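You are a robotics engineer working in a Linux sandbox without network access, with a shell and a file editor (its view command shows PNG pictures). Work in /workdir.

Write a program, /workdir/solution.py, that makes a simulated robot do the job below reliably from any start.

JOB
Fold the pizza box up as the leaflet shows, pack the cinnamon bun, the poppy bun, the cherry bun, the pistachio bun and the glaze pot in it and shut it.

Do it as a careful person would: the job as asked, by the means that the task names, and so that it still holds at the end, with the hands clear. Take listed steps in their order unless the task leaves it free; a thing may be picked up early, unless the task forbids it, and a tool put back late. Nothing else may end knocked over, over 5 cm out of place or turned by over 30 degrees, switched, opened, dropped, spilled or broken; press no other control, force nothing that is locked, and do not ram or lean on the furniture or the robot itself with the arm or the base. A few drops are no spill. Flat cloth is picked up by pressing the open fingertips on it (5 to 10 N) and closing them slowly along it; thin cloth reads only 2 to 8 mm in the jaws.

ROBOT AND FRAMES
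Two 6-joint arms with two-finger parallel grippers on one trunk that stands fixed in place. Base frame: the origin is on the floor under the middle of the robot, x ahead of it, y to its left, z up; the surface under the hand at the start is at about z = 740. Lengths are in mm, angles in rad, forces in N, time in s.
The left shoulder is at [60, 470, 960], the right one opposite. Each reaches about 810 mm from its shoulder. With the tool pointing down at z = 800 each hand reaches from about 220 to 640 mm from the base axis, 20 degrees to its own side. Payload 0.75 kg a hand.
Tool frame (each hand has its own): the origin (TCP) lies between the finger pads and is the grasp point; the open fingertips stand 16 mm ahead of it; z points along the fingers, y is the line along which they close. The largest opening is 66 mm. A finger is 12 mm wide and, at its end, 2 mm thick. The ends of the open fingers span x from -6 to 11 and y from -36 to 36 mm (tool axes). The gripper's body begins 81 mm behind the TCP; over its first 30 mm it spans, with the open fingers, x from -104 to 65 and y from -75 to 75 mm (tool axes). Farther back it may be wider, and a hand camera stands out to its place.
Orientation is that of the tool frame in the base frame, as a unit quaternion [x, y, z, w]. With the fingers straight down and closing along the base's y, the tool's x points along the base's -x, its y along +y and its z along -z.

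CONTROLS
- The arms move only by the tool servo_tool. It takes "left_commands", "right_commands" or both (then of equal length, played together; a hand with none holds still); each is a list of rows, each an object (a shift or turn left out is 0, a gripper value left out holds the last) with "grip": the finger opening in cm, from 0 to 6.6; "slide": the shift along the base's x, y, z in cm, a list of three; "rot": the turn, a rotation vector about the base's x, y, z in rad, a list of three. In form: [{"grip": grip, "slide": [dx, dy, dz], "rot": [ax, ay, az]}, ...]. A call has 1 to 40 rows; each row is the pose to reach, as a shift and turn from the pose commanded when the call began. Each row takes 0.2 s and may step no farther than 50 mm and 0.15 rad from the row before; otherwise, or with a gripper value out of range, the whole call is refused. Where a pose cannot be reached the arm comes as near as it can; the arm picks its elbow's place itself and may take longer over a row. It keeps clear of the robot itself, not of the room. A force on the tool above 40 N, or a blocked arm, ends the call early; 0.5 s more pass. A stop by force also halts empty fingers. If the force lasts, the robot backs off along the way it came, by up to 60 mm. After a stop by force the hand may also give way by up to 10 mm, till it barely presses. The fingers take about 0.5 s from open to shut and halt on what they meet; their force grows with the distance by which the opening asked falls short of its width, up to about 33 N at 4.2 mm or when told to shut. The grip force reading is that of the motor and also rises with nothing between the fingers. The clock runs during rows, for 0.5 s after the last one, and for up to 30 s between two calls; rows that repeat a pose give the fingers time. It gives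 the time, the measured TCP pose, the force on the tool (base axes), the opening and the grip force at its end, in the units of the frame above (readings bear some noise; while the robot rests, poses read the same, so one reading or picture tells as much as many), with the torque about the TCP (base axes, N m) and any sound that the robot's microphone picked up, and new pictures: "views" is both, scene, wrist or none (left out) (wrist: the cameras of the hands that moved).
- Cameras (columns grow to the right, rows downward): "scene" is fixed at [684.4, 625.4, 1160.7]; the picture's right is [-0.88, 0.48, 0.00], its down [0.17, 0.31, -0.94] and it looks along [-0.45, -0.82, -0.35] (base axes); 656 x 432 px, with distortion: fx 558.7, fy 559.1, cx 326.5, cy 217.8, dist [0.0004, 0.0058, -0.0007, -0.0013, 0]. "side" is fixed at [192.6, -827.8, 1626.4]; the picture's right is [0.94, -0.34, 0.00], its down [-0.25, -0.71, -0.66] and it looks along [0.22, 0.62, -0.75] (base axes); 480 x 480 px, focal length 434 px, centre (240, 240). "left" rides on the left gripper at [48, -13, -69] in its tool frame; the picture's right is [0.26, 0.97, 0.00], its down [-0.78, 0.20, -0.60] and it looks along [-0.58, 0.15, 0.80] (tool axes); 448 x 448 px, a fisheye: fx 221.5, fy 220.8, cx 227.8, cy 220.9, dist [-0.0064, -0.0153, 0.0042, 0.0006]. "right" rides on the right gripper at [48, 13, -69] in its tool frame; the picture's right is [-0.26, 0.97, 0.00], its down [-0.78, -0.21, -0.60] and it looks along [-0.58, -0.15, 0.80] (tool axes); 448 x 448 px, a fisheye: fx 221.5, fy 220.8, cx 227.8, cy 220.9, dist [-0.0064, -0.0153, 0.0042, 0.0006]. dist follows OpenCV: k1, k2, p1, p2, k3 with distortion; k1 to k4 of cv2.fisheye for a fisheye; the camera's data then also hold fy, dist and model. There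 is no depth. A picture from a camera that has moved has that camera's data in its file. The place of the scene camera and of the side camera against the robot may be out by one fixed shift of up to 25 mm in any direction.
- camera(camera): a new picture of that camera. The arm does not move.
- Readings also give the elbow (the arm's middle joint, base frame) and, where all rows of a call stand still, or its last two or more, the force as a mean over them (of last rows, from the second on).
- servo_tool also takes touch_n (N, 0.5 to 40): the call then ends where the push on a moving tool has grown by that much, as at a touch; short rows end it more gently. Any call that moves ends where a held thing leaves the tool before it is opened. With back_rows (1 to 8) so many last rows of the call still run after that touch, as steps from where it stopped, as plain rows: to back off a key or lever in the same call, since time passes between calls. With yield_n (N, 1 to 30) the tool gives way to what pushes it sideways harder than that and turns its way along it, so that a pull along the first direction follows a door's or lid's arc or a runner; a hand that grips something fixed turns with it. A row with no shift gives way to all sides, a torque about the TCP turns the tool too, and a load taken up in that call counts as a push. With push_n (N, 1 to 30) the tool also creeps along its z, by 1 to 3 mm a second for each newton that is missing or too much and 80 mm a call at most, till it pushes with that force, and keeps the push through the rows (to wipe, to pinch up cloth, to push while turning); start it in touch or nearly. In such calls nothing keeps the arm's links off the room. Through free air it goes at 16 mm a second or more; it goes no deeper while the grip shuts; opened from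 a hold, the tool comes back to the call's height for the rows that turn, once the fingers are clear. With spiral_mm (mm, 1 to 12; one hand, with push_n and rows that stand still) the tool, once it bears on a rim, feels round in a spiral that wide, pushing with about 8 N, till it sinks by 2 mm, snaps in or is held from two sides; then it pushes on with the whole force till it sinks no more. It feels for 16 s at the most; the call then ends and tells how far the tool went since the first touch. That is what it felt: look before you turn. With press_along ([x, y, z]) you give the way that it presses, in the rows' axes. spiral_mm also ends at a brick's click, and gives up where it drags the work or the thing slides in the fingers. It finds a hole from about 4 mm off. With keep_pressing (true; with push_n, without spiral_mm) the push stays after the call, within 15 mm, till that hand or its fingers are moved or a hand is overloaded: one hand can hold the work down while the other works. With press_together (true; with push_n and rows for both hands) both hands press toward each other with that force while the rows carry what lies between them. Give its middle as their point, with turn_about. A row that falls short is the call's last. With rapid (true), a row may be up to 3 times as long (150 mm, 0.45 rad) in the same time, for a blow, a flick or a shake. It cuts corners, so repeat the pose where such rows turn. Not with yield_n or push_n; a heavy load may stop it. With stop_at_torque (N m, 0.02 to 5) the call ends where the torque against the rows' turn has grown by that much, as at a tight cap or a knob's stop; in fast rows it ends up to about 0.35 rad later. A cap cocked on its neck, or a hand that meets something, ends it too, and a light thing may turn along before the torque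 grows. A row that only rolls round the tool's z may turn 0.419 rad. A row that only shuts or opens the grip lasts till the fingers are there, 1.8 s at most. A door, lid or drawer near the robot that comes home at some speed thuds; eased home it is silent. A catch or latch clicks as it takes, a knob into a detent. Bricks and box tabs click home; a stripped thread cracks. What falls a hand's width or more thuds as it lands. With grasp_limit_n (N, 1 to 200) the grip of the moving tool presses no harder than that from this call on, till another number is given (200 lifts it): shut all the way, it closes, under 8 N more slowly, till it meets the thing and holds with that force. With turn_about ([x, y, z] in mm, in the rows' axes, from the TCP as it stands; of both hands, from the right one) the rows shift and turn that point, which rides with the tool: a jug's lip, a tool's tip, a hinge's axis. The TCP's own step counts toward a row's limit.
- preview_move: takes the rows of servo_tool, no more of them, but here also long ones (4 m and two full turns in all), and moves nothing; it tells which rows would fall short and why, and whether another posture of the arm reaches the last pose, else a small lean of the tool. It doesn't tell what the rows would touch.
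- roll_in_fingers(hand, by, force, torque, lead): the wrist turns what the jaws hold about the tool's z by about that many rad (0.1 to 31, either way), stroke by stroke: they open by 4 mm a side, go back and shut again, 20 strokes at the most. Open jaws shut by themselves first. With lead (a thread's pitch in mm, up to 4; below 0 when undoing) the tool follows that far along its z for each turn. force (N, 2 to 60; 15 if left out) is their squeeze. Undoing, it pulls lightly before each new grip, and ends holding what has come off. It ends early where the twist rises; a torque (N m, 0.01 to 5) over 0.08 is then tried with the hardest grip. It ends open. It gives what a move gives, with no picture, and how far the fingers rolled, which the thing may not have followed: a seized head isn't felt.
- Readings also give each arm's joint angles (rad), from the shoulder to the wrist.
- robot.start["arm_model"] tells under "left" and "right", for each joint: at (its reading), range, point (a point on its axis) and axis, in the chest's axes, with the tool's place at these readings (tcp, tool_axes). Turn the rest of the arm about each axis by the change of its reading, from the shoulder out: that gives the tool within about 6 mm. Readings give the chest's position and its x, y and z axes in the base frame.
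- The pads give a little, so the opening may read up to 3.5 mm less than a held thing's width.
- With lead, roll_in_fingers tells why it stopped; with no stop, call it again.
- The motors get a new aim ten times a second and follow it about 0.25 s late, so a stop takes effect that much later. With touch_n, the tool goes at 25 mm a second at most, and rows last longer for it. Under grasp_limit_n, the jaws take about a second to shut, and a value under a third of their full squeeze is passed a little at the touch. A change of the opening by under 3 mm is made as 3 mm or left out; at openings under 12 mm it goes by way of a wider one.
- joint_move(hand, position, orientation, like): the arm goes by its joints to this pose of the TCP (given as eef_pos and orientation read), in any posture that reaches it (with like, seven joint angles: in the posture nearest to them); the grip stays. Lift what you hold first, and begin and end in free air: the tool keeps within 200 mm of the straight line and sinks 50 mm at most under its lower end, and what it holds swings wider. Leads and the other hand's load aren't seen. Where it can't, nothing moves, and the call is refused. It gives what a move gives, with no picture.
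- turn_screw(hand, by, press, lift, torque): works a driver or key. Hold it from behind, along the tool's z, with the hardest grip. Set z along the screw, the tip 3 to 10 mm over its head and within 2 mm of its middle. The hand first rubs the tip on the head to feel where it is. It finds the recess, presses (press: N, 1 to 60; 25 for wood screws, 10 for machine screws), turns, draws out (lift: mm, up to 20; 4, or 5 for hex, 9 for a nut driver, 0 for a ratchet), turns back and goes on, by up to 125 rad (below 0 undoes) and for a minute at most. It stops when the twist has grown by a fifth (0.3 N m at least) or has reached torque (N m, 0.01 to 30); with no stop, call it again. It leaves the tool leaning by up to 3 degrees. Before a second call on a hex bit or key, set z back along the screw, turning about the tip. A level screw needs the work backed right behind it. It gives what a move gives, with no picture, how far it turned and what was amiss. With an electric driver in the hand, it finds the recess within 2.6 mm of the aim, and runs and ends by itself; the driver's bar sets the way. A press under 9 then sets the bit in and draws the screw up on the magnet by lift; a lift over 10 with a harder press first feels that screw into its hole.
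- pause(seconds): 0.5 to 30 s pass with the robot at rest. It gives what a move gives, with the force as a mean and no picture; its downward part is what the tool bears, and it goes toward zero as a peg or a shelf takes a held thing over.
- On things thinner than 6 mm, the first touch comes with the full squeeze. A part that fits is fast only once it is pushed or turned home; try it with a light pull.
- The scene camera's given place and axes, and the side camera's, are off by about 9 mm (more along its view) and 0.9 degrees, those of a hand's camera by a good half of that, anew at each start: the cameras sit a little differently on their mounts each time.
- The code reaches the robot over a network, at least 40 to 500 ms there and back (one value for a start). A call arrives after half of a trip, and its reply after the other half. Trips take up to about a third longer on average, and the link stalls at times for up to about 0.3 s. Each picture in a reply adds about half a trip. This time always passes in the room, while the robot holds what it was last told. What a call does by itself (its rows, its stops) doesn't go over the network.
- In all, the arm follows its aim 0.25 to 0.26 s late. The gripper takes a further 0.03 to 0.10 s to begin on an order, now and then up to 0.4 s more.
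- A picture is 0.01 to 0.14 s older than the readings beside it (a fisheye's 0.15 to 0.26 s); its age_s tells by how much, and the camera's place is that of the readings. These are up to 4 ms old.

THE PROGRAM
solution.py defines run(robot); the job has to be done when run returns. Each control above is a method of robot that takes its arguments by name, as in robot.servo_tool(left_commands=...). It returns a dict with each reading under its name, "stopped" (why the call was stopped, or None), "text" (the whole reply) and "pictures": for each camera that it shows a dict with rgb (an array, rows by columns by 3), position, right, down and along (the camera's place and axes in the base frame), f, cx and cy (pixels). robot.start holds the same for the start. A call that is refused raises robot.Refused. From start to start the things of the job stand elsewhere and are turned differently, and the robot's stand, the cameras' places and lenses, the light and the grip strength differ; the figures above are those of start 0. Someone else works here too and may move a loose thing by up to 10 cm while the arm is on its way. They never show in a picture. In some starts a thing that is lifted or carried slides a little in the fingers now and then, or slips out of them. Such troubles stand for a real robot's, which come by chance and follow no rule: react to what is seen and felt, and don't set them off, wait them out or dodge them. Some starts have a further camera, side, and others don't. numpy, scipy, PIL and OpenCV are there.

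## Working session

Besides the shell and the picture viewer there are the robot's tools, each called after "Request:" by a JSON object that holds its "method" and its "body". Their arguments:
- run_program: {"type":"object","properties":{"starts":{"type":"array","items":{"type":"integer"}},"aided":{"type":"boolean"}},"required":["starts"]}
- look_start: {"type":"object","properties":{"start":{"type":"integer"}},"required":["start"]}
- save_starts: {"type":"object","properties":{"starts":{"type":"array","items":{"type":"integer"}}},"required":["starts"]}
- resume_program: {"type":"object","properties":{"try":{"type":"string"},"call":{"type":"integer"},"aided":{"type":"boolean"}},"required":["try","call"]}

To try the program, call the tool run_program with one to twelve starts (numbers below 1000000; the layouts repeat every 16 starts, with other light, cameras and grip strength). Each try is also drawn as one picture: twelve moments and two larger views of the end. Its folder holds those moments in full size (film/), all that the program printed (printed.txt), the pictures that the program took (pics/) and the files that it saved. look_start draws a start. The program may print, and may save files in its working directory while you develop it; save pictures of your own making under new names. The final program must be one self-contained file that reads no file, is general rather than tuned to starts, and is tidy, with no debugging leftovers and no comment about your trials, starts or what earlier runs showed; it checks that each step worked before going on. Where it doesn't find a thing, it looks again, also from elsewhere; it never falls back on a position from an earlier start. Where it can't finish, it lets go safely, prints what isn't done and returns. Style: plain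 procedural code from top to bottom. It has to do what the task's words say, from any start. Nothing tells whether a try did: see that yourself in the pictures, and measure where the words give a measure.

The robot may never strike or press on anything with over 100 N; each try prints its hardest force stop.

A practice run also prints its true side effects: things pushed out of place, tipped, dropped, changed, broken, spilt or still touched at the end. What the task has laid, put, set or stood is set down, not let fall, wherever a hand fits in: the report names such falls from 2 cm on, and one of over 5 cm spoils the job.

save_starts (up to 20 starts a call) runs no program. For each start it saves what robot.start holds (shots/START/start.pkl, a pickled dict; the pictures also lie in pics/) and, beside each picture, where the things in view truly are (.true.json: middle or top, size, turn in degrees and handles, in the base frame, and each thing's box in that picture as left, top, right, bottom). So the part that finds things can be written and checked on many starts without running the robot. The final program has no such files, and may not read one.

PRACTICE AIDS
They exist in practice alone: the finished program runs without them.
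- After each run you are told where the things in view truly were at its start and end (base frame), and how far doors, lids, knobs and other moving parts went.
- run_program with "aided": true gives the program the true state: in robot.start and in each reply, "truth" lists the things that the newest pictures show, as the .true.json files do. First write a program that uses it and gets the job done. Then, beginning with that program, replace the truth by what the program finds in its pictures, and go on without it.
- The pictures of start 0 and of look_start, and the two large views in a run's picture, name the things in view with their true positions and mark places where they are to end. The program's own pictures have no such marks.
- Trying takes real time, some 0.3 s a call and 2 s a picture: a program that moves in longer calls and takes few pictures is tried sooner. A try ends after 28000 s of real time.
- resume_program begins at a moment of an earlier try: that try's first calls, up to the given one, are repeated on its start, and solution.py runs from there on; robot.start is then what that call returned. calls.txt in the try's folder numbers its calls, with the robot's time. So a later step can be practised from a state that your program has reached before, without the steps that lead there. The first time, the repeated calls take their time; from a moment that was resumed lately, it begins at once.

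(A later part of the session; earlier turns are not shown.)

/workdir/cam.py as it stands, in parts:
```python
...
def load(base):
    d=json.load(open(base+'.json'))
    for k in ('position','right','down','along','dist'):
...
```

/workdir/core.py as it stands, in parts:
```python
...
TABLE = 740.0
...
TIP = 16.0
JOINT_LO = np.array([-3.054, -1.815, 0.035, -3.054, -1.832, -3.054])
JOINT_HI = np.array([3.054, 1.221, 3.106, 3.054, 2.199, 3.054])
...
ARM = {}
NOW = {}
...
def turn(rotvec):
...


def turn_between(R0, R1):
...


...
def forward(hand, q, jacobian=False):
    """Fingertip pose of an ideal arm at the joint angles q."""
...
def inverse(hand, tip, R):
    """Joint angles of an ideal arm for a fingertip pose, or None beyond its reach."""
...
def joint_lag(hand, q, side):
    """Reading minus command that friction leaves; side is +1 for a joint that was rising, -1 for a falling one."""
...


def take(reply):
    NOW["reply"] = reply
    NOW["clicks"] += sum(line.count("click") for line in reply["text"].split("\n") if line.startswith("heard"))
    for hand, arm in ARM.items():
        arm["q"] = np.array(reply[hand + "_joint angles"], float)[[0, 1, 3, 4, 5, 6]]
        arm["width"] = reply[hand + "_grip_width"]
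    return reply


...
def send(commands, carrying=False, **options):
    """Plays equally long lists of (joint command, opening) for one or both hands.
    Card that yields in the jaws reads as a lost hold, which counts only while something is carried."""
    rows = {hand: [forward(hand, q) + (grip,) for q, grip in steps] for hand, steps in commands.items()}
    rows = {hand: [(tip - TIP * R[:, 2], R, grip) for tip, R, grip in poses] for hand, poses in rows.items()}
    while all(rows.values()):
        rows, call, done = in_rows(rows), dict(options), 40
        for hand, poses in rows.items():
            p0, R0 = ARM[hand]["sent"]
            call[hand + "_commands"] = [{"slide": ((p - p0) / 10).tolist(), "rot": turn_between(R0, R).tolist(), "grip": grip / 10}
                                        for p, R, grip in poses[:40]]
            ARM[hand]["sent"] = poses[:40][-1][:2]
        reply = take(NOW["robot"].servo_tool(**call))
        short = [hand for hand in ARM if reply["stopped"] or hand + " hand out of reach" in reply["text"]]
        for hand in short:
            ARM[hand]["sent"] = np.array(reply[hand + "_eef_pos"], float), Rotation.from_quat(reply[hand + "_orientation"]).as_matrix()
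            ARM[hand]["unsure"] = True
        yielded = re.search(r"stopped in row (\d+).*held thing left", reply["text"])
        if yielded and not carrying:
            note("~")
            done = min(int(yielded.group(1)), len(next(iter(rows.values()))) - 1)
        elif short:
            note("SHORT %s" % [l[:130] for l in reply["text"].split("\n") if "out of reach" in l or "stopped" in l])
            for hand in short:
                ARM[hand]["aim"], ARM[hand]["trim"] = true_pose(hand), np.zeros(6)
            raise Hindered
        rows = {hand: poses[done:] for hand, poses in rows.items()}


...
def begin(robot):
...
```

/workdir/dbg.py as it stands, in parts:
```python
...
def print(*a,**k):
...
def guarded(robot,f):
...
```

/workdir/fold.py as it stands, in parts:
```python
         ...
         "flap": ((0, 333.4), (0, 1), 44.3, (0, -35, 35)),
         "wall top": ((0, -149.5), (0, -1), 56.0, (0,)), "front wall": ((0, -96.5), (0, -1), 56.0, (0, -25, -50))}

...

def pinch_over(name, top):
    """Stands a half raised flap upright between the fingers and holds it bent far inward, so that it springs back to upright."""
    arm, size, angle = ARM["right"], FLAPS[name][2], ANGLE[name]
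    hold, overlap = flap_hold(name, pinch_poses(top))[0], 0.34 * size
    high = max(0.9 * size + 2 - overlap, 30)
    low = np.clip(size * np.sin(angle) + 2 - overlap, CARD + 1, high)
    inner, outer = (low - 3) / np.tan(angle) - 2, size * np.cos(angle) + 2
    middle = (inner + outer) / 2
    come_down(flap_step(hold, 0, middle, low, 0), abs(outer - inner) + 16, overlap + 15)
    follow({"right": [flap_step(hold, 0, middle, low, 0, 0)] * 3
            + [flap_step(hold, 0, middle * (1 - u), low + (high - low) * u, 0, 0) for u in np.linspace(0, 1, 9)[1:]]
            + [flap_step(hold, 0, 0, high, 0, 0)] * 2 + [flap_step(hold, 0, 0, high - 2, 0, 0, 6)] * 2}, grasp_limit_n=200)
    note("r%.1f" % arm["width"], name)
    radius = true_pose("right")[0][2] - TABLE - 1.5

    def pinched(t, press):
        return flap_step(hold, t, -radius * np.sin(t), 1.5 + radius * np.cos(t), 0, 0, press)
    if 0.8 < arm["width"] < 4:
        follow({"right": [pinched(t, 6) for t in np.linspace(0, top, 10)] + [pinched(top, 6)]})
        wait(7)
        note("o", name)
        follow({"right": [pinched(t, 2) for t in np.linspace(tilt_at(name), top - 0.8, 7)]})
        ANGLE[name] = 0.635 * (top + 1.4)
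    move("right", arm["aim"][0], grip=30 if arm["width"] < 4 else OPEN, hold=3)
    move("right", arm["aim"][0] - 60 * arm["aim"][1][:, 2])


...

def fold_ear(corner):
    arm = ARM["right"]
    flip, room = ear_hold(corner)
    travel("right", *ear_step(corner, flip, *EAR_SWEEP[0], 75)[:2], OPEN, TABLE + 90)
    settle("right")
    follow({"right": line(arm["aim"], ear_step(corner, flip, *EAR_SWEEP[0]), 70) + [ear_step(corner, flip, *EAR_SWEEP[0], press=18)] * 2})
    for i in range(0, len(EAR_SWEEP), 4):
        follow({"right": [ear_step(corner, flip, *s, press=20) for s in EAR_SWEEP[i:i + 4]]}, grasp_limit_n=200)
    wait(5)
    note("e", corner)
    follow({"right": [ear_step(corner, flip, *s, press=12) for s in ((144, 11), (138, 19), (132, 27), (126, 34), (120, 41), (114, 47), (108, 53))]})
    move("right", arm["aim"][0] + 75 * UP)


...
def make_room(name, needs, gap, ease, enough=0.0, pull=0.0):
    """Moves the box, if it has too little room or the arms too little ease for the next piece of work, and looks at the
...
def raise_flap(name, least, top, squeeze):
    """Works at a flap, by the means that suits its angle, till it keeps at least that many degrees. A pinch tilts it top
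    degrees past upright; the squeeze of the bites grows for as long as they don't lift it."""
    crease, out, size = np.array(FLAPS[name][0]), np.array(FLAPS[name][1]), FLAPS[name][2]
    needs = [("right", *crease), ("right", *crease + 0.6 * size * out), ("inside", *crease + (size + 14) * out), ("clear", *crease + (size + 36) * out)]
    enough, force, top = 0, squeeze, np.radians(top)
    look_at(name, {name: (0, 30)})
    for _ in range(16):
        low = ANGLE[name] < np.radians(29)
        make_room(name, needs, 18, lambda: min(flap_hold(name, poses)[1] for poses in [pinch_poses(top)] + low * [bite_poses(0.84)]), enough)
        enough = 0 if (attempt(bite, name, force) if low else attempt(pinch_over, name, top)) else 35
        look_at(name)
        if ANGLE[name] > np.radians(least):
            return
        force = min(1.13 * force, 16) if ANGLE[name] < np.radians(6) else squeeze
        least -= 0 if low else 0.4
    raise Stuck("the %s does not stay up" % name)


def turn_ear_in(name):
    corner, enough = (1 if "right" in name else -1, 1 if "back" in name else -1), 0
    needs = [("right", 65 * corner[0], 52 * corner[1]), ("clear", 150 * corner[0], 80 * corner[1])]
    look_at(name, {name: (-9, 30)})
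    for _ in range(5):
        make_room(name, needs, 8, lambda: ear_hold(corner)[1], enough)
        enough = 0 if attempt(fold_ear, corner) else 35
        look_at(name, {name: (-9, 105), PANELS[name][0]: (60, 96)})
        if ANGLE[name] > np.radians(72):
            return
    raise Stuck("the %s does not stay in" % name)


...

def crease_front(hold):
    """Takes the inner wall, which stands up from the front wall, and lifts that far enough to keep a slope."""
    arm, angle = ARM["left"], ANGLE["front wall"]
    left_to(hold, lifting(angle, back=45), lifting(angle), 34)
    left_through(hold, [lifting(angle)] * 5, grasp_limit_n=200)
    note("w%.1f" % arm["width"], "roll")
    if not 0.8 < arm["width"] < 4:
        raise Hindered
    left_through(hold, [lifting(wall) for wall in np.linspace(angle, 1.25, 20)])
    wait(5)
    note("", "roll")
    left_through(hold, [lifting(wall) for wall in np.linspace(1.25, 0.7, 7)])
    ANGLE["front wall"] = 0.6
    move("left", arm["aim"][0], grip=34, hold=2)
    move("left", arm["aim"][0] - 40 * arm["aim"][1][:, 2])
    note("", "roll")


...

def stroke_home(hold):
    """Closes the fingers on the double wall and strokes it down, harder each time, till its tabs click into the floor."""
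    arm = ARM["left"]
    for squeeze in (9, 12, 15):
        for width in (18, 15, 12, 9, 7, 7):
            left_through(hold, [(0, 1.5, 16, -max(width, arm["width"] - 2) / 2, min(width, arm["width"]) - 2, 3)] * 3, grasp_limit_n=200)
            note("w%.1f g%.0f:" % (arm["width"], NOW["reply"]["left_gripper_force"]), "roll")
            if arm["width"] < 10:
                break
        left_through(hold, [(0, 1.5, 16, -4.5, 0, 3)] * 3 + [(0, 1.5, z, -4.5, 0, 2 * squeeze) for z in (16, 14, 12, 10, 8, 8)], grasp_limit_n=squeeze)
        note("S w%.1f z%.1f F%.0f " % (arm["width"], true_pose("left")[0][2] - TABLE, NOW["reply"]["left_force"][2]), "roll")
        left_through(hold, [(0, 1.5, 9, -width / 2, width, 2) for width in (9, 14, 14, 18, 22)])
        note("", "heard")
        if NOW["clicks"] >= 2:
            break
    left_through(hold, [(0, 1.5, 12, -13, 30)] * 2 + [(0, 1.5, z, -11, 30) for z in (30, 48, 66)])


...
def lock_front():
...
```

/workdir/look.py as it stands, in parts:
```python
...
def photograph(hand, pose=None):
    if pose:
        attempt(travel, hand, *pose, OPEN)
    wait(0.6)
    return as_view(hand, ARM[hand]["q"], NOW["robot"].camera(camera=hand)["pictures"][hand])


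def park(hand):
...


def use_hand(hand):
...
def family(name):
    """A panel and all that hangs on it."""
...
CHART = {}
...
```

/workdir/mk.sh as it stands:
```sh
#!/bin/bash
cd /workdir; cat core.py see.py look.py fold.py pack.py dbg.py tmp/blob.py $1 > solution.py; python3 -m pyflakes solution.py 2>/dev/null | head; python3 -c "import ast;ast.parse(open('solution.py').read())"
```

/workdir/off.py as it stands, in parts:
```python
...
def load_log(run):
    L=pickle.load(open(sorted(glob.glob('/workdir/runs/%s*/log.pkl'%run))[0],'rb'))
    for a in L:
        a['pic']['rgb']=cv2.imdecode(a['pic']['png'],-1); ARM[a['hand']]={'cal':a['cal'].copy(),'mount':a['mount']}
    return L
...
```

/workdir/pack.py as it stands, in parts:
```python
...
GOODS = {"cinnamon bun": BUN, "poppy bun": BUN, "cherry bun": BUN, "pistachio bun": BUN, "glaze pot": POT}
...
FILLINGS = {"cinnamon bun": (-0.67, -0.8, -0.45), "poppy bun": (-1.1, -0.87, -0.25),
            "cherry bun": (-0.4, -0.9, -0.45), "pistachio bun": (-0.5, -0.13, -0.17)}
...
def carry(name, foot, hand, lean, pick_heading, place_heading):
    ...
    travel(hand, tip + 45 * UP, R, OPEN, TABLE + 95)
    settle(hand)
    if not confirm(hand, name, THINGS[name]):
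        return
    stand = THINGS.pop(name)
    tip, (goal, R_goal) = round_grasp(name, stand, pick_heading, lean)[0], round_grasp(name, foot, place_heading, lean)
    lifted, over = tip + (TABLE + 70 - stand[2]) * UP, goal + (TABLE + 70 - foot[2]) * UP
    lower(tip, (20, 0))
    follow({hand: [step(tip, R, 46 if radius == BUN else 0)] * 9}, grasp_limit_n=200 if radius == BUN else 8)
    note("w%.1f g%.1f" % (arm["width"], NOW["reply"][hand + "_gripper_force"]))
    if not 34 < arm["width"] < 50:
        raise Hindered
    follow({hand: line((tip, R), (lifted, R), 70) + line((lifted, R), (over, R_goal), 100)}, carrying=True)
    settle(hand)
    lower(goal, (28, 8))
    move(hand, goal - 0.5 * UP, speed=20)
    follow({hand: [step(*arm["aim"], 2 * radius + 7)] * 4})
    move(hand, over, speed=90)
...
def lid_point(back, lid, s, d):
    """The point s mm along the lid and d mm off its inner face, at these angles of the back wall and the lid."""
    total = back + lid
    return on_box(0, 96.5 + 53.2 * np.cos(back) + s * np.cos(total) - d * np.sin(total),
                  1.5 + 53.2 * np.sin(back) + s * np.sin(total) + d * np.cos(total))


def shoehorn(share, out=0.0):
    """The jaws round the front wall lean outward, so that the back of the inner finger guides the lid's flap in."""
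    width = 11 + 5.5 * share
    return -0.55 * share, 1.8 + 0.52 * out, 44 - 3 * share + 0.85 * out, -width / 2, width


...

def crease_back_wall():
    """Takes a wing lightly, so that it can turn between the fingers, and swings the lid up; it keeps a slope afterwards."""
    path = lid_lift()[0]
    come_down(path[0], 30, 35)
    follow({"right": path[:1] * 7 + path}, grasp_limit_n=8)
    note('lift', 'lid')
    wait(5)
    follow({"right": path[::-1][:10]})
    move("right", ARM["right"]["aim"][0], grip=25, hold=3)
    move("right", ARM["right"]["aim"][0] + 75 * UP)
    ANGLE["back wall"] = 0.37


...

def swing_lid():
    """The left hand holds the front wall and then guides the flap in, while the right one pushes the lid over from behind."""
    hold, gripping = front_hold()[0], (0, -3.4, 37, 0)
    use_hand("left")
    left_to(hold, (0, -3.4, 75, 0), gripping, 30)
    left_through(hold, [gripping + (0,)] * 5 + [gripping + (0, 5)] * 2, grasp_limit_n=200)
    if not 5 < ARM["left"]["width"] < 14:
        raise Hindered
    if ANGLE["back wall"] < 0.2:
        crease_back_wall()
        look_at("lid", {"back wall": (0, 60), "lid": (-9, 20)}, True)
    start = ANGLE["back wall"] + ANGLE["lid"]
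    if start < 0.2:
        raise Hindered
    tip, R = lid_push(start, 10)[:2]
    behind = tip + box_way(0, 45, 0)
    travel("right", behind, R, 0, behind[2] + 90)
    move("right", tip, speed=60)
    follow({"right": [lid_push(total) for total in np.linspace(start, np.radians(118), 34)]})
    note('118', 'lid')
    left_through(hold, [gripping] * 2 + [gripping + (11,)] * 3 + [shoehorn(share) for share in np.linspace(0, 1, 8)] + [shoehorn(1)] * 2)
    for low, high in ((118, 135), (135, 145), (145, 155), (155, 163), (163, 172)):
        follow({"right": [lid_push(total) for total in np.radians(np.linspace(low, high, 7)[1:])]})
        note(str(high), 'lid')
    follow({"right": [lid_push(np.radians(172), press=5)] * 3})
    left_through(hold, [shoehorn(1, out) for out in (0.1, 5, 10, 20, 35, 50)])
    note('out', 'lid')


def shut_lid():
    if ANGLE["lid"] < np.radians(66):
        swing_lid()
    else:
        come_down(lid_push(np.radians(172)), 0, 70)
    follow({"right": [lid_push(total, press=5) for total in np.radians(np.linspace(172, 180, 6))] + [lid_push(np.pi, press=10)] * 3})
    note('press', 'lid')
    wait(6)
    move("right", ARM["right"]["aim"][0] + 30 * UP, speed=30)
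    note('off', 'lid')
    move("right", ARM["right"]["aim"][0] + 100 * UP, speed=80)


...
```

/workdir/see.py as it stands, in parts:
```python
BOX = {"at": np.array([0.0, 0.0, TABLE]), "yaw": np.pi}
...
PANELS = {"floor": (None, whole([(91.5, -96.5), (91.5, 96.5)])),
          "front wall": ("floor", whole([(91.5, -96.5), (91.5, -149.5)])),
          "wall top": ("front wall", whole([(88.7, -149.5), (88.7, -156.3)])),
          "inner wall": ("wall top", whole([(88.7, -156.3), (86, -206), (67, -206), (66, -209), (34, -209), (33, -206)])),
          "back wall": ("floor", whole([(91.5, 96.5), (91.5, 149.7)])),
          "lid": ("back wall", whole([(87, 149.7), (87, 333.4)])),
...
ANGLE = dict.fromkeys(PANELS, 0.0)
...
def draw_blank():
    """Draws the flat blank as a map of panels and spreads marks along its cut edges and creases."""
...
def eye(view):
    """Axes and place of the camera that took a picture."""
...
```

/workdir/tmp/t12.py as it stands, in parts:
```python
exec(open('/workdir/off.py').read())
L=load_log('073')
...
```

```bash
cd /workdir && sed -i 's/low = ANGLE\[name\] < np.radians(29)/low = bool(ANGLE[name] < np.radians(29))/' fold.py && cat > mock.py <<'E'
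# mock.py run [failrate seed]: kinematic dry run of the whole chain from a run's 'sides' checkpoint
import sys,glob,pickle,zlib,inspect,random,time
src=''.join(open('/workdir/'+f).read() for f in ('core.py','see.py','look.py','fold.py','pack.py','main.py'))
exec(compile(src,'all','exec'))
np.set_printoptions(precision=1,suppress=True,linewidth=200)
def note(tag,what=None):
    if tag[:1]=='[' or tag in('NOREACH','REFUSED') or tag.startswith('SHORT'): print(tag,end=' ')
def checkpoint(tag): pass
d=sorted(glob.glob('/workdir/runs/%s*'%sys.argv[1]))[0]; FAIL=float(sys.argv[2]) if len(sys.argv)>2 else 0; random.seed(int(sys.argv[3]) if len(sys.argv)>3 else 0)
a,b,c,ch,g,u=pickle.loads(zlib.decompress(pickle.load(open(d+'/cp.pkl','rb'))['sides'][1]))
TRUTH=pickle.load(open(d+'/log.pkl','rb'))[-1]['truth']; lay=int(d.split('start')[-1])%16
ST=pickle.load(open('/workdir/shots/%d/start.pkl'%lay,'rb'))
import json
T={}
for f in glob.glob('/workdir/shots/%d/pics/*.true.json'%lay):
    j=json.load(open(f)); T.update({t['name']:t for t in (j if isinstance(j,list) else j['things'])})
REAL={k:np.r_[T[k]['centre'][:2],TABLE+10] for k in GOODS}; TA=dict(ANGLE)
def stack(): return {f.function:f.frame for f in inspect.stack(0)}
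class Mock:
    class Refused(Exception): pass
    start=ST
    def __init__(s):
        s.pose={h:(np.array(ST[h+'_eef_pos'],float),Rotation.from_quat(ST[h+'_orientation']).as_matrix()) for h in('left','right')}; s.w={'left':66,'right':66}; s.calls=0; s.t=0; s.q={h:np.array(ST[h+'_joint angles']) for h in s.w}
    def reply(s,text='',stopped=None):
        s.calls+=1; r={'text':text,'stopped':stopped,'time_s':s.t}
        for h,(p,R) in s.pose.items():
            q=inverse(h,p+TIP*R[:,2],R)
            if q is None or (q<JOINT_LO-.02).any() or (q>JOINT_HI+.02).any(): r['text']+='\n'+h+' hand out of reach'; print('OOR',[k for k in stack()][4:7],end=' '); q=s.q[h][[0,1,3,4,5,6]]; t,R=forward(h,q); s.pose[h]=(t-TIP*R[:,2],R)
            else: s.q[h]=np.insert(q+joint_lag(h,q,ARM[h]['side']),2,0)
            t,R=forward(h,s.q[h][[0,1,3,4,5,6]])
            r.update({h+'_joint angles':s.q[h],h+'_grip_width':s.w[h],h+'_eef_pos':t-TIP*R[:,2],h+'_orientation':Rotation.from_matrix(R).as_quat(),h+'_force':[0,0,0],h+'_gripper_force':0})
        return r
    def servo_tool(s,**k):
        S=stack(); text=''
        for h in s.w:
            rows=k.get(h+'_commands')
            if rows:
                assert len(rows)<=40; last=(np.zeros(3),np.eye(3))
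                for r in rows:
                    cur=(np.array(r['slide'])*10,turn(r['rot'])); assert np.linalg.norm(cur[0]-last[0])<=50 and np.linalg.norm(turn_between(last[1],cur[1]))<=.15 and 0<=r['grip']<=6.6; last=cur
                p,R=s.pose[h]; s.pose[h]=(p+cur[0],cur[1]@R); s.t+=.2*len(rows)+.5
                s.w[h]=max(10*r['grip'],39 if 'carry' in S and 'travel' not in S else 9 if ('stroke_home' in S or 'swing_lid' in S and h=='left') else 2)
        if random.random()<FAIL: print('STOP@',[k for k in S][4:6],end=' '); return s.reply('stopped in row 1','force')
        if 'stroke_home' in S and k.get('grasp_limit_n')==9: text='heard: click click'
        return s.reply(text)
    def pause(s,seconds):
        S=stack(); s.t+=seconds
        if seconds>3:
            for f in ('bite','pinch_over'):
                if f in S: n=S[f].f_locals['name']; TA[n]=np.radians(min(np.degrees(TA[n])+18,40) if f=='bite' else 87 if n!='wall top' else 60)
            if 'fold_ear' in S: TA[S['turn_ear_in'].f_locals['name']]=1.4
            if 'crease_front' in S: TA['front wall']=.6
            if 'crease_back_wall' in S: TA['back wall']=.37
            if 'shut_lid' in S and 'swing_lid' not in S: TA['back wall']=TA['lid']=np.pi/2
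        return s.reply()
    def joint_move(s,hand,position,orientation,like): s.pose[hand]=(np.array(position),Rotation.from_quat(orientation).as_matrix()); return s.reply()
    def camera(s,camera): s.calls+=1; return {'pictures':{camera:None}}
def as_view(hand,q,p): return {'hand':hand,'q':q}
def track(views,ranges):
    if NOW['clicks']>=2: TA.update({n:np.pi/2 for n in PANELS if 'front' in n or 'side' in n or n in family('wall top')})
    ANGLE.update(TA); print('|%d'%len(views),*[''.join(w[0] for w in n.split())+'%.0f'%np.degrees(TA[n]) for n in ranges],end=' '); return True
def find_box():
    use_hand('right'); BOX.update(b); CHART.update({k:np.float32(v) for k,v in ch.items()})
def calibrate(hand,span,count): return [1]
def spot_round(views,radius,centre,span,heights,most=1):
    S=stack()
    if 'carry' in S and 'stand' in S['carry'].f_locals: REAL[S['carry'].f_locals['name']]=np.array(centre)
    return [(.8,f) for n,f in REAL.items() if GOODS[n]==radius and np.abs(f-centre)[:2].max()<span] or [(0,np.array(centre))]
def filling(view,foot): return np.array([FILLINGS.get(n,(0,0,0)) for n,f in REAL.items() if f is foot][0])
m=Mock(); t0=time.time(); run(m); print('\nEND layout',lay,'calls',m.calls,'t %.0f cpu %.0f'%(m.t,time.time()-t0),'box',BOX['at'],'%.0f'%np.degrees(BOX['yaw']))
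E
cat > main.py <<'E'


def raise_sides():
    for name in ("right side", "left side"):
        raise_flap(name, 80, 52, 11)


def turn_ears_in():
    for name in ("right front ear", "left front ear", "left back ear", "right back ear"):
        turn_ear_in(name)


def roll_front():
    raise_flap("wall top", 52, 15, 6)
    checkpoint("roll")
    lock_front()


def raise_lid_flaps():
    raise_flap("flap", 77, 52, 11)
    for name in ("right wing", "left wing"):
        raise_flap(name, 86, 57, 11)
    make_room("front wall", [("clear", x, -118) for x in (-90, 0, 90)], 5, lid_ease, 1000, 0.3)


def run(robot):
    steps = [("finding the blank", find_box), ("raising the sides", raise_sides), ("turning the ears in", turn_ears_in),
             ("rolling the front wall over", roll_front), ("folding the lid's wings and flap", raise_lid_flaps),
             ("packing the buns and the pot", pack), ("shutting the box", close_box)]
    begin(robot)
    draw_blank()
    try:
        while steps:
            steps[0][1]()
            steps.pop(0)
            checkpoint(steps[0][1].__name__ if steps else "end")
    except Stuck as reason:
        print("Stopped, as %s. Not done: %s." % (reason, ", ".join(words for words, _ in steps)))
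    for hand in ARM:
        park(hand)
E
ls shots/0 shots/0/pics; head -c 300 shots/0/pics/*side.true.json; python3 mock.py 074_start96 2>&1 | tail -20
```

```text
shots/0:
pics
start.pkl

shots/0/pics:
000_left.json
000_left.png
000_left.true.json
000_right.json
000_right.png
000_right.true.json
000_scene.json
000_scene.png
000_scene.true.json
000_side.json
000_side.png
000_side.true.json
{"time_s": 0.0, "things": [{"name": "pizza box", "centre": [431.0, -176.0, 741.0], "size": [183.0, 193.0, 3.0], "yaw": -175.0, "tilt": 0, "foot_top_z": [740.0, 743.0], "box": [198, 228, 296, 306]}, {"name": "cinnamon bun", "centre": [328.0, 72.0, 762.0], "corners": [[307.0, 55.0, 761.0], [345.0, 50.|2 rs0 [room -7,0.10>41 to 396,-228 y186] |2 |2 rs0 |2 rs0 |2 rs0 |2 rs0 |2 rs0 |2 rs0 |2 rs0 |2 rs0 |2 rs0 |2 rs0 |2 rs0 |2 rs0 |2 rs0 |2 rs0 |2 rs0 |2 rs0 Stopped, as the right side does not stay up. Not done: raising the sides, turning the ears in, rolling the front wall over, folding the lid's wings and flap, packing the buns and the pot, shutting the box.

END layout 0 calls 262 t 491 cpu 2 box [ 396. -228.  740.] 186
```

```bash
cd /workdir && sed -i "s/s.w\[h\]=max(10\*r\['grip'\],/s.w[h]=max(10*r['grip']+12*('bite' in S and r['grip']<6),/" mock.py && for s in 96 97 101 107; do python3 mock.py 074_start$s 2>&1 | tail -12 | sed 's/|2 //g'; done
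```

```text
rs0 [room -7,0.10>41 to 396,-228 y186] rs18 rs36 rs87 ls0 ls18 ls36 ls87 rfe0 rfe80 rs87 lfe0 lfe80 ls87 lbe0 lbe80 ls87 rbe0 rbe80 rs87 wt0 wt18 wt36 wt60 [room -52,-1.00>27 to 336,-168 y168] fw90 f0 [room -23,0.11>48 to 336,-168 y180] f18 f36 f87 rw0 [room -62,-0.25>40 to 432,-132 y180] rw18 rw36 rw87 lw0 lw18 lw36 lw87 [room 52,0.10>4 to 300,-84 y180] [room 4,0.19>4 to 300,-84 y180] [cin r 0.110 l0.15] [pop l 0.083 l-0.42] [che l 0.063 l0.00] [pis l 0.094 l0.00] [gla l 0.111 l-0.15] bw21 l0 l90 
END layout 0 calls 669 t 1249 cpu 10 box [300. -84. 740.] 180
rs0 [room -12,-0.22>40 to 402,-198 y179] rs18 rs36 rs87 ls0 ls18 ls36 ls87 rfe0 rfe80 rs87 lfe0 lfe80 ls87 lbe0 lbe80 ls87 rbe0 rbe80 rs87 wt0 [room 19,-1.00>91 to 372,-264 y180] wt18 wt36 wt60 [room -74,-1.00>40 to 354,-132 y180] fw90 f0 f18 f36 f87 rw0 [room -33,-0.22>41 to 426,-114 y180] rw18 rw36 rw87 lw0 lw18 lw36 lw87 [room 66,0.12>8 to 300,-54 y180] [room 8,0.18>8 to 300,-54 y180] [cin l 0.107 l-0.42] [pop l 0.107 l-0.42] [che l 0.113 l0.15] [pis l 0.116 l0.15] [gla l 0.116 l-0.15] bw21 l0 l90 
END layout 1 calls 668 t 1226 cpu 10 box [300. -54. 740.] 180
rs0 [room -7,0.01>36 to 486,-390 y194] rs18 rs36 rs87 ls0 ls18 ls36 ls87 rfe0 rfe80 rs87 lfe0 lfe80 ls87 lbe0 lbe80 ls87 rbe0 rbe80 rs87 wt0 wt18 wt36 wt60 [room -240,-1.00>44 to 420,-90 y180] fw90 f0 f18 f36 f87 rw0 [room -26,0.12>44 to 486,-90 y180] rw18 rw36 rw87 lw0 lw18 lw36 lw87 [room 109,0.14>6 to 378,24 y180] [room 6,0.24>6 to 378,24 y180] [cin l 0.112 l0.15] [pop l 0.111 l-0.30] [che l 0.113 l0.15] [pis l 0.117 l0.15] [gla l 0.115 l-0.15] bw21 l0 l90 
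END layout 5 calls 660 t 1234 cpu 11 box [378.  24. 740.] 180
rs0 [room -5,0.03>-1 to 384,-162 y193] [room -1,0.08>-1 to 384,-162 y193] rs18 [room -1,0.08>-1 to 384,-162 y193] rs36 [room -1,0.12>7 to 366,-174 y193] rs87 ls0 ls18 ls36 ls87 rfe0 [room 21,-0.07>45 to 384,-186 y180] rfe80 rs87 lfe0 lfe80 ls87 lbe0 lbe80 ls87 rbe0 rbe80 rs87 wt0 [room 16,-1.00>60 to 348,-222 y180] wt18 wt36 wt60 [room -26,-1.00>40 to 348,-132 y180] fw90 f0 f18 f36 f87 rw0 [room -38,-0.22>42 to 414,-84 y180] rw18 rw36 rw87 lw0 lw18 lw36 lw87 [room 46,0.13>4 to 306,-42 y180] [room 4,0.18>4 to 306,-42 y180] [cin l 0.111 l0.15] [pop l 0.110 l-0.30] [che l 0.113 l0.15] [pis l 0.116 l0.15] [gla l 0.115 l-0.15] bw21 l0 l90 
END layout 11 calls 690 t 1258 cpu 13 box [306. -42. 740.] 180
```

```bash
cd /workdir && for k in 1 2 3 4 5 6; do python3 mock.py 074_start97 0.04 $k 2>&1 | grep -E "Trace|Error|END|line [0-9]|Stopped" | sed 's/.*Stopped/Stopped/' | cut -c1-150; done
cat > tmp/full.py <<'E'
DB['fix']=False
_run=run
def run(robot): guarded(robot,_run)
E
sed -i 's/pack.py dbg.py/pack.py main.py dbg.py/' mk.sh; cp tmp/full.py tmp/r.py; ./mk.sh tmp/r.py
```

```text
END layout 1 calls 933 t 1608 cpu 12 box [300. -54. 740.] 180
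END layout 1 calls 885 t 1551 cpu 11 box [300. -54. 740.] 180
END layout 1 calls 877 t 1550 cpu 12 box [300. -54. 740.] 180
Stopped, as the lid does not stay shut. Not done: shutting the box.
END layout 1 calls 952 t 1625 cpu 12 box [300. -54. 740.] 180
Stopped, as the lid does not stay shut. Not done: shutting the box.
END layout 1 calls 1033 t 1729 cpu 12 box [300. -54. 740.] 180
END layout 1 calls 901 t 1551 cpu 12 box [300. -54. 740.] 180
```

```bash
cd /workdir && sed -i "s/a,b,c,ch,g,u=pickle.loads(zlib.decompress(pickle.load(open(d+'\/cp.pkl','rb'))\['sides'\]\[1\]))/a,b,c,ch,g,u=pickle.loads(zlib.decompress(list(pickle.load(open(d+'\/cp.pkl','rb')).values())[0][1]))/" mock.py
```

```text
(no output)
```

Request:
{"method": "run_program", "body": {"starts": [96,97,101], "aided": true}}

```text
start 96: the program ran to its end; ended at 1820 s after 724 calls; force stops 0; side effects: none; picture: runs/075_start96/film.png
truly, at the start (base frame, mm): pizza box middle [431.0, -176.0, 741.0], turned -175.0 degrees; cinnamon bun middle [328.0, 72.0, 762.0]; pizza box inside top [431.0, -178.0, 743.0], turned -175.0 degrees; poppy bun middle [294.0, 156.0, 762.0]; cherry bun middle [412.0, 106.0, 762.0]; pistachio bun middle [377.0, 189.0, 762.0]; glaze pot middle [495.0, 140.0, 764.0], turned -68.0 degrees; pizza box right side middle [313.0, -187.0, 741.0], turned to 0.0 degrees (shut 90.0, open 0.0); pizza box front wall middle [419.0, -54.0, 741.0], turned to -0.0 degrees (shut 90.0, open 0.0); pizza box right front ear middle [302.0, -65.0, 741.0], turned to -0.0 degrees (shut 90.0, open 0.0); pizza box wall top middle [416.0, -24.0, 741.0], turned to -0.0 degrees (shut 90.0, open 0.0); pizza box back wall middle [442.0, -299.0, 741.0], turned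 to -0.0 degrees (shut 90.0, open 0.0); pizza box right back ear middle [325.0, -309.0, 741.0], turned to 0.0 degrees (shut 90.0, open 0.0); pizza box left side middle [548.0, -165.0, 741.0], turned to 0.0 degrees (shut 90.0, open 0.0); pizza box inner wall middle [414.0, 5.0, 741.0], turned to 0.0 degrees (shut 90.0, open 0.0); pizza box left front ear middle [537.0, -43.0, 741.0], turned to -0.0 degrees (shut 90.0, open 0.0)
truly, at the end (base frame, mm): pizza box middle [314.0, -150.0, 742.0], turned 172.0 degrees; cinnamon bun middle [328.0, 72.0, 762.0]; pizza box inside top [314.0, -152.0, 743.0], turned 172.0 degrees; poppy bun middle [294.0, 156.0, 762.0]; cherry bun middle [412.0, 106.0, 762.0]; pistachio bun middle [377.0, 189.0, 762.0]; glaze pot middle [495.0, 140.0, 764.0], turned -68.0 degrees; pizza box lid flap middle [266.0, -482.0, 763.0], turned to 84.4 degrees (shut 90.0, open 0.0); pizza box left lid wing middle [386.0, -408.0, 742.0], turned to 0.2 degrees (shut 90.0, open 0.0); pizza box lid middle [279.0, -389.0, 741.0], turned to 0.0 degrees (shut 90.0, open 0.0); pizza box right lid wing middle [172.0, -377.0, 742.0], turned to 0.2 degrees (shut 90.0, open 0.0); pizza box left back ear middle [362.0, -254.0, 769.0], turned to 84.4 degrees (shut 90.0, open 0.0); pizza box back wall middle [296.0, -272.0, 742.0], turned to -0.0 degrees (shut 90.0, open 0.0); pizza box right back ear middle [238.0, -236.0, 769.0], turned to 85.6 degrees (shut 90.0, open 0.0); dark serving board middle [394.0, 148.0, 745.0], turned -68.0 degrees; pizza box left side middle [405.0, -164.0, 768.0], turned to 88.7 degrees (shut 90.0, open 0.0)
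truly, parts that move: pizza box right side turns from 90 (shut) to 0 (open) degrees: 0 at the start, 0 to 139.9 on the way, 88.7 at the end; pizza box front wall turns from 90 (shut) to 0 (open) degrees: -0 at the start, -0.1 to 91.3 on the way, 89.5 at the end; pizza box right front ear turns from 90 (shut) to 0 (open) degrees: -0 at the start, -7.8 to 144.9 on the way, 89.6 at the end; pizza box wall top turns from 90 (shut) to 0 (open) degrees: -0 at the start, -0.1 to 100.4 on the way, 80.4 at the end; pizza box back wall turns from 90 (shut) to 0 (open) degrees: -0 at the start, -0.3 to 0.2 on the way, -0 at the end; pizza box right back ear turns from 90 (shut) to 0 (open) degrees: 0 at the start, -8.1 to 146.7 on the way, 85.6 at the end; pizza box left side turns from 90 (shut) to 0 (open) degrees: 0 at the start, 0 to 141.6 on the way, 88.7 at the end; pizza box inner wall turns from 90 (shut) to 0 (open) degrees: 0 at the start, -3.9 to 109.3 on the way, 98.7 at the end

start 97: the program ran to its end; ended at 1907 s after 946 calls; force stops 1, the hardest at 40 N; side effects: none; picture: runs/075_start97/film.png
truly, at the start (base frame, mm): pizza box middle [346.0, -193.0, 741.0], turned 179.0 degrees; cinnamon bun middle [338.0, 108.0, 762.0]; pizza box inside top [346.0, -194.0, 743.0], turned 179.0 degrees; poppy bun middle [342.0, 198.0, 762.0]; cherry bun middle [428.0, 104.0, 762.0]; pistachio bun middle [432.0, 194.0, 762.0]; glaze pot middle [518.0, 100.0, 764.0], turned -92.0 degrees; dark serving board middle [430.0, 149.0, 745.0], turned -92.0 degrees; pizza box right front ear middle [231.0, -68.0, 741.0], turned to -0.0 degrees (shut 90.0, open 0.0); pizza box front wall middle [349.0, -69.0, 741.0], turned to -0.0 degrees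 (shut 90.0, open 0.0); pizza box wall top middle [349.0, -40.0, 741.0], turned to -0.0 degrees (shut 90.0, open 0.0); pizza box right side middle [228.0, -190.0, 741.0], turned to 0.0 degrees (shut 90.0, open 0.0); pizza box inner wall middle [350.0, -10.0, 741.0], turned to 0.0 degrees (shut 90.0, open 0.0); pizza box left front ear middle [467.0, -73.0, 741.0], turned to -0.0 degrees (shut 90.0, open 0.0); pizza box left side middle [464.0, -195.0, 741.0], turned to 0.0 degrees (shut 90.0, open 0.0); pizza box right back ear middle [226.0, -313.0, 741.0], turned to 0.0 degrees (shut 90.0, open 0.0)
truly, at the end (base frame, mm): pizza box middle [300.0, -50.0, 741.0], turned -178.0 degrees; cinnamon bun middle [260.0, -94.0, 755.0]; pizza box inside top [300.0, -52.0, 743.0], turned -178.0 degrees; poppy bun middle [344.0, -95.0, 755.0]; cherry bun middle [341.0, -9.0, 755.0]; pistachio bun middle [257.0, -11.0, 755.0]; glaze pot middle [305.0, -51.0, 757.0], turned -47.0 degrees; dark serving board middle [430.0, 149.0, 745.0], turned -92.0 degrees; pizza box back wall middle [303.0, -147.0, 768.0], turned to 90.4 degrees (shut 90.0, open 0.0); pizza box left back ear middle [366.0, -142.0, 768.0], turned to 90.0 degrees (shut 90.0, open 0.0); pizza box wall top middle [297.0, 43.0, 795.0], turned to 81.1 degrees (shut 90.0, open 0.0); pizza box right back ear middle [241.0, -146.0, 768.0], turned to 90.0 degrees (shut 90.0, open 0.0); dark trug handle middle [675.0, 440.0, 748.0], turned -90.0 degrees; pizza box left front ear middle [360.0, 45.0, 768.0], turned to 89.6 degrees (shut 90.0, open 0.0); pizza box front wall middle [297.0, 46.0, 768.0], turned to 89.5 degrees (shut 90.0, open 0.0); pizza box inner wall middle [297.0, 39.0, 769.0], turned to 98.0 degrees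 (shut 90.0, open 0.0)
truly, parts that move: pizza box right front ear turns from 90 (shut) to 0 (open) degrees: -0 at the start, -9.4 to 145.2 on the way, 89.6 at the end; pizza box front wall turns from 90 (shut) to 0 (open) degrees: -0 at the start, -0.2 to 92.5 on the way, 89.5 at the end; pizza box wall top turns from 90 (shut) to 0 (open) degrees: -0 at the start, -0.1 to 96.9 on the way, 81.1 at the end; pizza box right side turns from 90 (shut) to 0 (open) degrees: 0 at the start, 0 to 140.6 on the way, 90 at the end; pizza box inner wall turns from 90 (shut) to 0 (open) degrees: 0 at the start, -3.8 to 109.8 on the way, 98 at the end; pizza box left front ear turns from 90 (shut) to 0 (open) degrees: -0 at the start, -10.8 to 143.9 on the way, 89.6 at the end; pizza box left side turns from 90 (shut) to 0 (open) degrees: 0 at the start, 0 to 141.3 on the way, 89.5 at the end; pizza box right back ear turns from 90 (shut) to 0 (open) degrees: 0 at the start, -9.7 to 145.7 on the way, 90 at the end

start 101: the program ran to its end; ended at 2494 s after 1007 calls; force stops 1, the hardest at 40 N; side effects: none; picture: runs/075_start101/film.png
truly, at the start (base frame, mm): pizza box middle [448.0, -108.0, 741.0], turned -166.0 degrees; cinnamon bun middle [429.0, 176.0, 762.0]; pizza box inside top [448.0, -110.0, 743.0], turned -166.0 degrees; poppy bun middle [411.0, 264.0, 762.0]; cherry bun middle [517.0, 193.0, 762.0]; pistachio bun middle [499.0, 281.0, 762.0]; glaze pot middle [605.0, 212.0, 764.0], turned -78.0 degrees; dark serving board middle [508.0, 238.0, 745.0], turned -78.0 degrees; pizza box inner wall middle [404.0, 69.0, 741.0], turned to -0.0 degrees (shut 90.0, open 0.0); pizza box wall top middle [411.0, 40.0, 741.0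], turned to -0.0 degrees (shut 90.0, open 0.0); pizza box front wall middle [418.0, 11.0, 741.0], turned to -0.0 degrees (shut 90.0, open 0.0); pizza box right front ear middle [304.0, -18.0, 741.0], turned to -0.0 degrees (shut 90.0, open 0.0); pizza box right side middle [333.0, -137.0, 741.0], turned to -0.0 degrees (shut 90.0, open 0.0); pizza box left front ear middle [533.0, 39.0, 741.0], turned to -0.0 degrees (shut 90.0, open 0.0); pizza box right back ear middle [362.0, -256.0, 741.0], turned to 0.0 degrees (shut 90.0, open 0.0); pizza box back wall middle [477.0, -228.0, 741.0], turned to -0.0 degrees (shut 90.0, open 0.0)
truly, at the end (base frame, mm): pizza box middle [345.0, -22.0, 741.0], turned 172.0 degrees; cinnamon bun middle [293.0, -49.0, 755.0]; pizza box inside top [345.0, -24.0, 743.0], turned 172.0 degrees; poppy bun middle [389.0, -61.0, 755.0]; cherry bun middle [396.0, 24.0, 755.0]; pistachio bun middle [307.0, 44.0, 755.0]; glaze pot middle [343.0, -16.0, 757.0], turned 122.0 degrees; pizza box lid flap middle [303.0, -308.0, 889.0], turned to 67.9 degrees (shut 90.0, open 0.0); pizza box left lid wing middle [403.0, -244.0, 833.0], turned to 82.3 degrees (shut 90.0, open 0.0); pizza box lid middle [313.0, -240.0, 814.0], turned to 15.4 degrees (shut 90.0, open 0.0); dark serving board middle [519.0, 276.0, 745.0], turned -90.0 degrees; pizza box right lid wing middle [223.0, -218.0, 832.0], turned to 76.0 degrees (shut 90.0, open 0.0); pizza box wall top middle [358.0, 71.0, 795.0], turned to 89.3 degrees (shut 90.0, open 0.0); pizza box right front ear middle [296.0, 79.0, 768.0], turned to 89.6 degrees (shut 90.0, open 0.0); pizza box front wall middle [359.0, 74.0, 768.0], turned to 89.5 degrees (shut 90.0, open 0.0); pizza box inner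 wall middle [358.0, 67.0, 768.0], turned to 90.0 degrees (shut 90.0, open 0.0)
truly, parts that move: pizza box inner wall turns from 90 (shut) to 0 (open) degrees: -0 at the start, -3.2 to 108.6 on the way, 90 at the end; pizza box wall top turns from 90 (shut) to 0 (open) degrees: -0 at the start, -0.1 to 97 on the way, 89.3 at the end; pizza box front wall turns from 90 (shut) to 0 (open) degrees: -0 at the start, -0.2 to 91.2 on the way, 89.5 at the end; pizza box right front ear turns from 90 (shut) to 0 (open) degrees: -0 at the start, -10.1 to 145.5 on the way, 89.6 at the end; pizza box right side turns from 90 (shut) to 0 (open) degrees: -0 at the start, -0 to 140.9 on the way, 89.2 at the end; pizza box left front ear turns from 90 (shut) to 0 (open) degrees: -0 at the start, -10.9 to 143.7 on the way, 89.6 at the end; pizza box right back ear turns from 90 (shut) to 0 (open) degrees: 0 at the start, -10.3 to 149.4 on the way, 87.6 at the end; pizza box back wall turns from 90 (shut) to 0 (open) degrees: -0 at the start, -0.4 to 89.9 on the way, 21.8 at the end
solution.py:641: RuntimeWarning: Mean of empty slice.
  fits.append((agreement(views).mean() / NOW["usual fit"], len(fits), dict(BOX), dict(ANGLE)))
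  ret = ret.dtype.type(ret / rcount)
```

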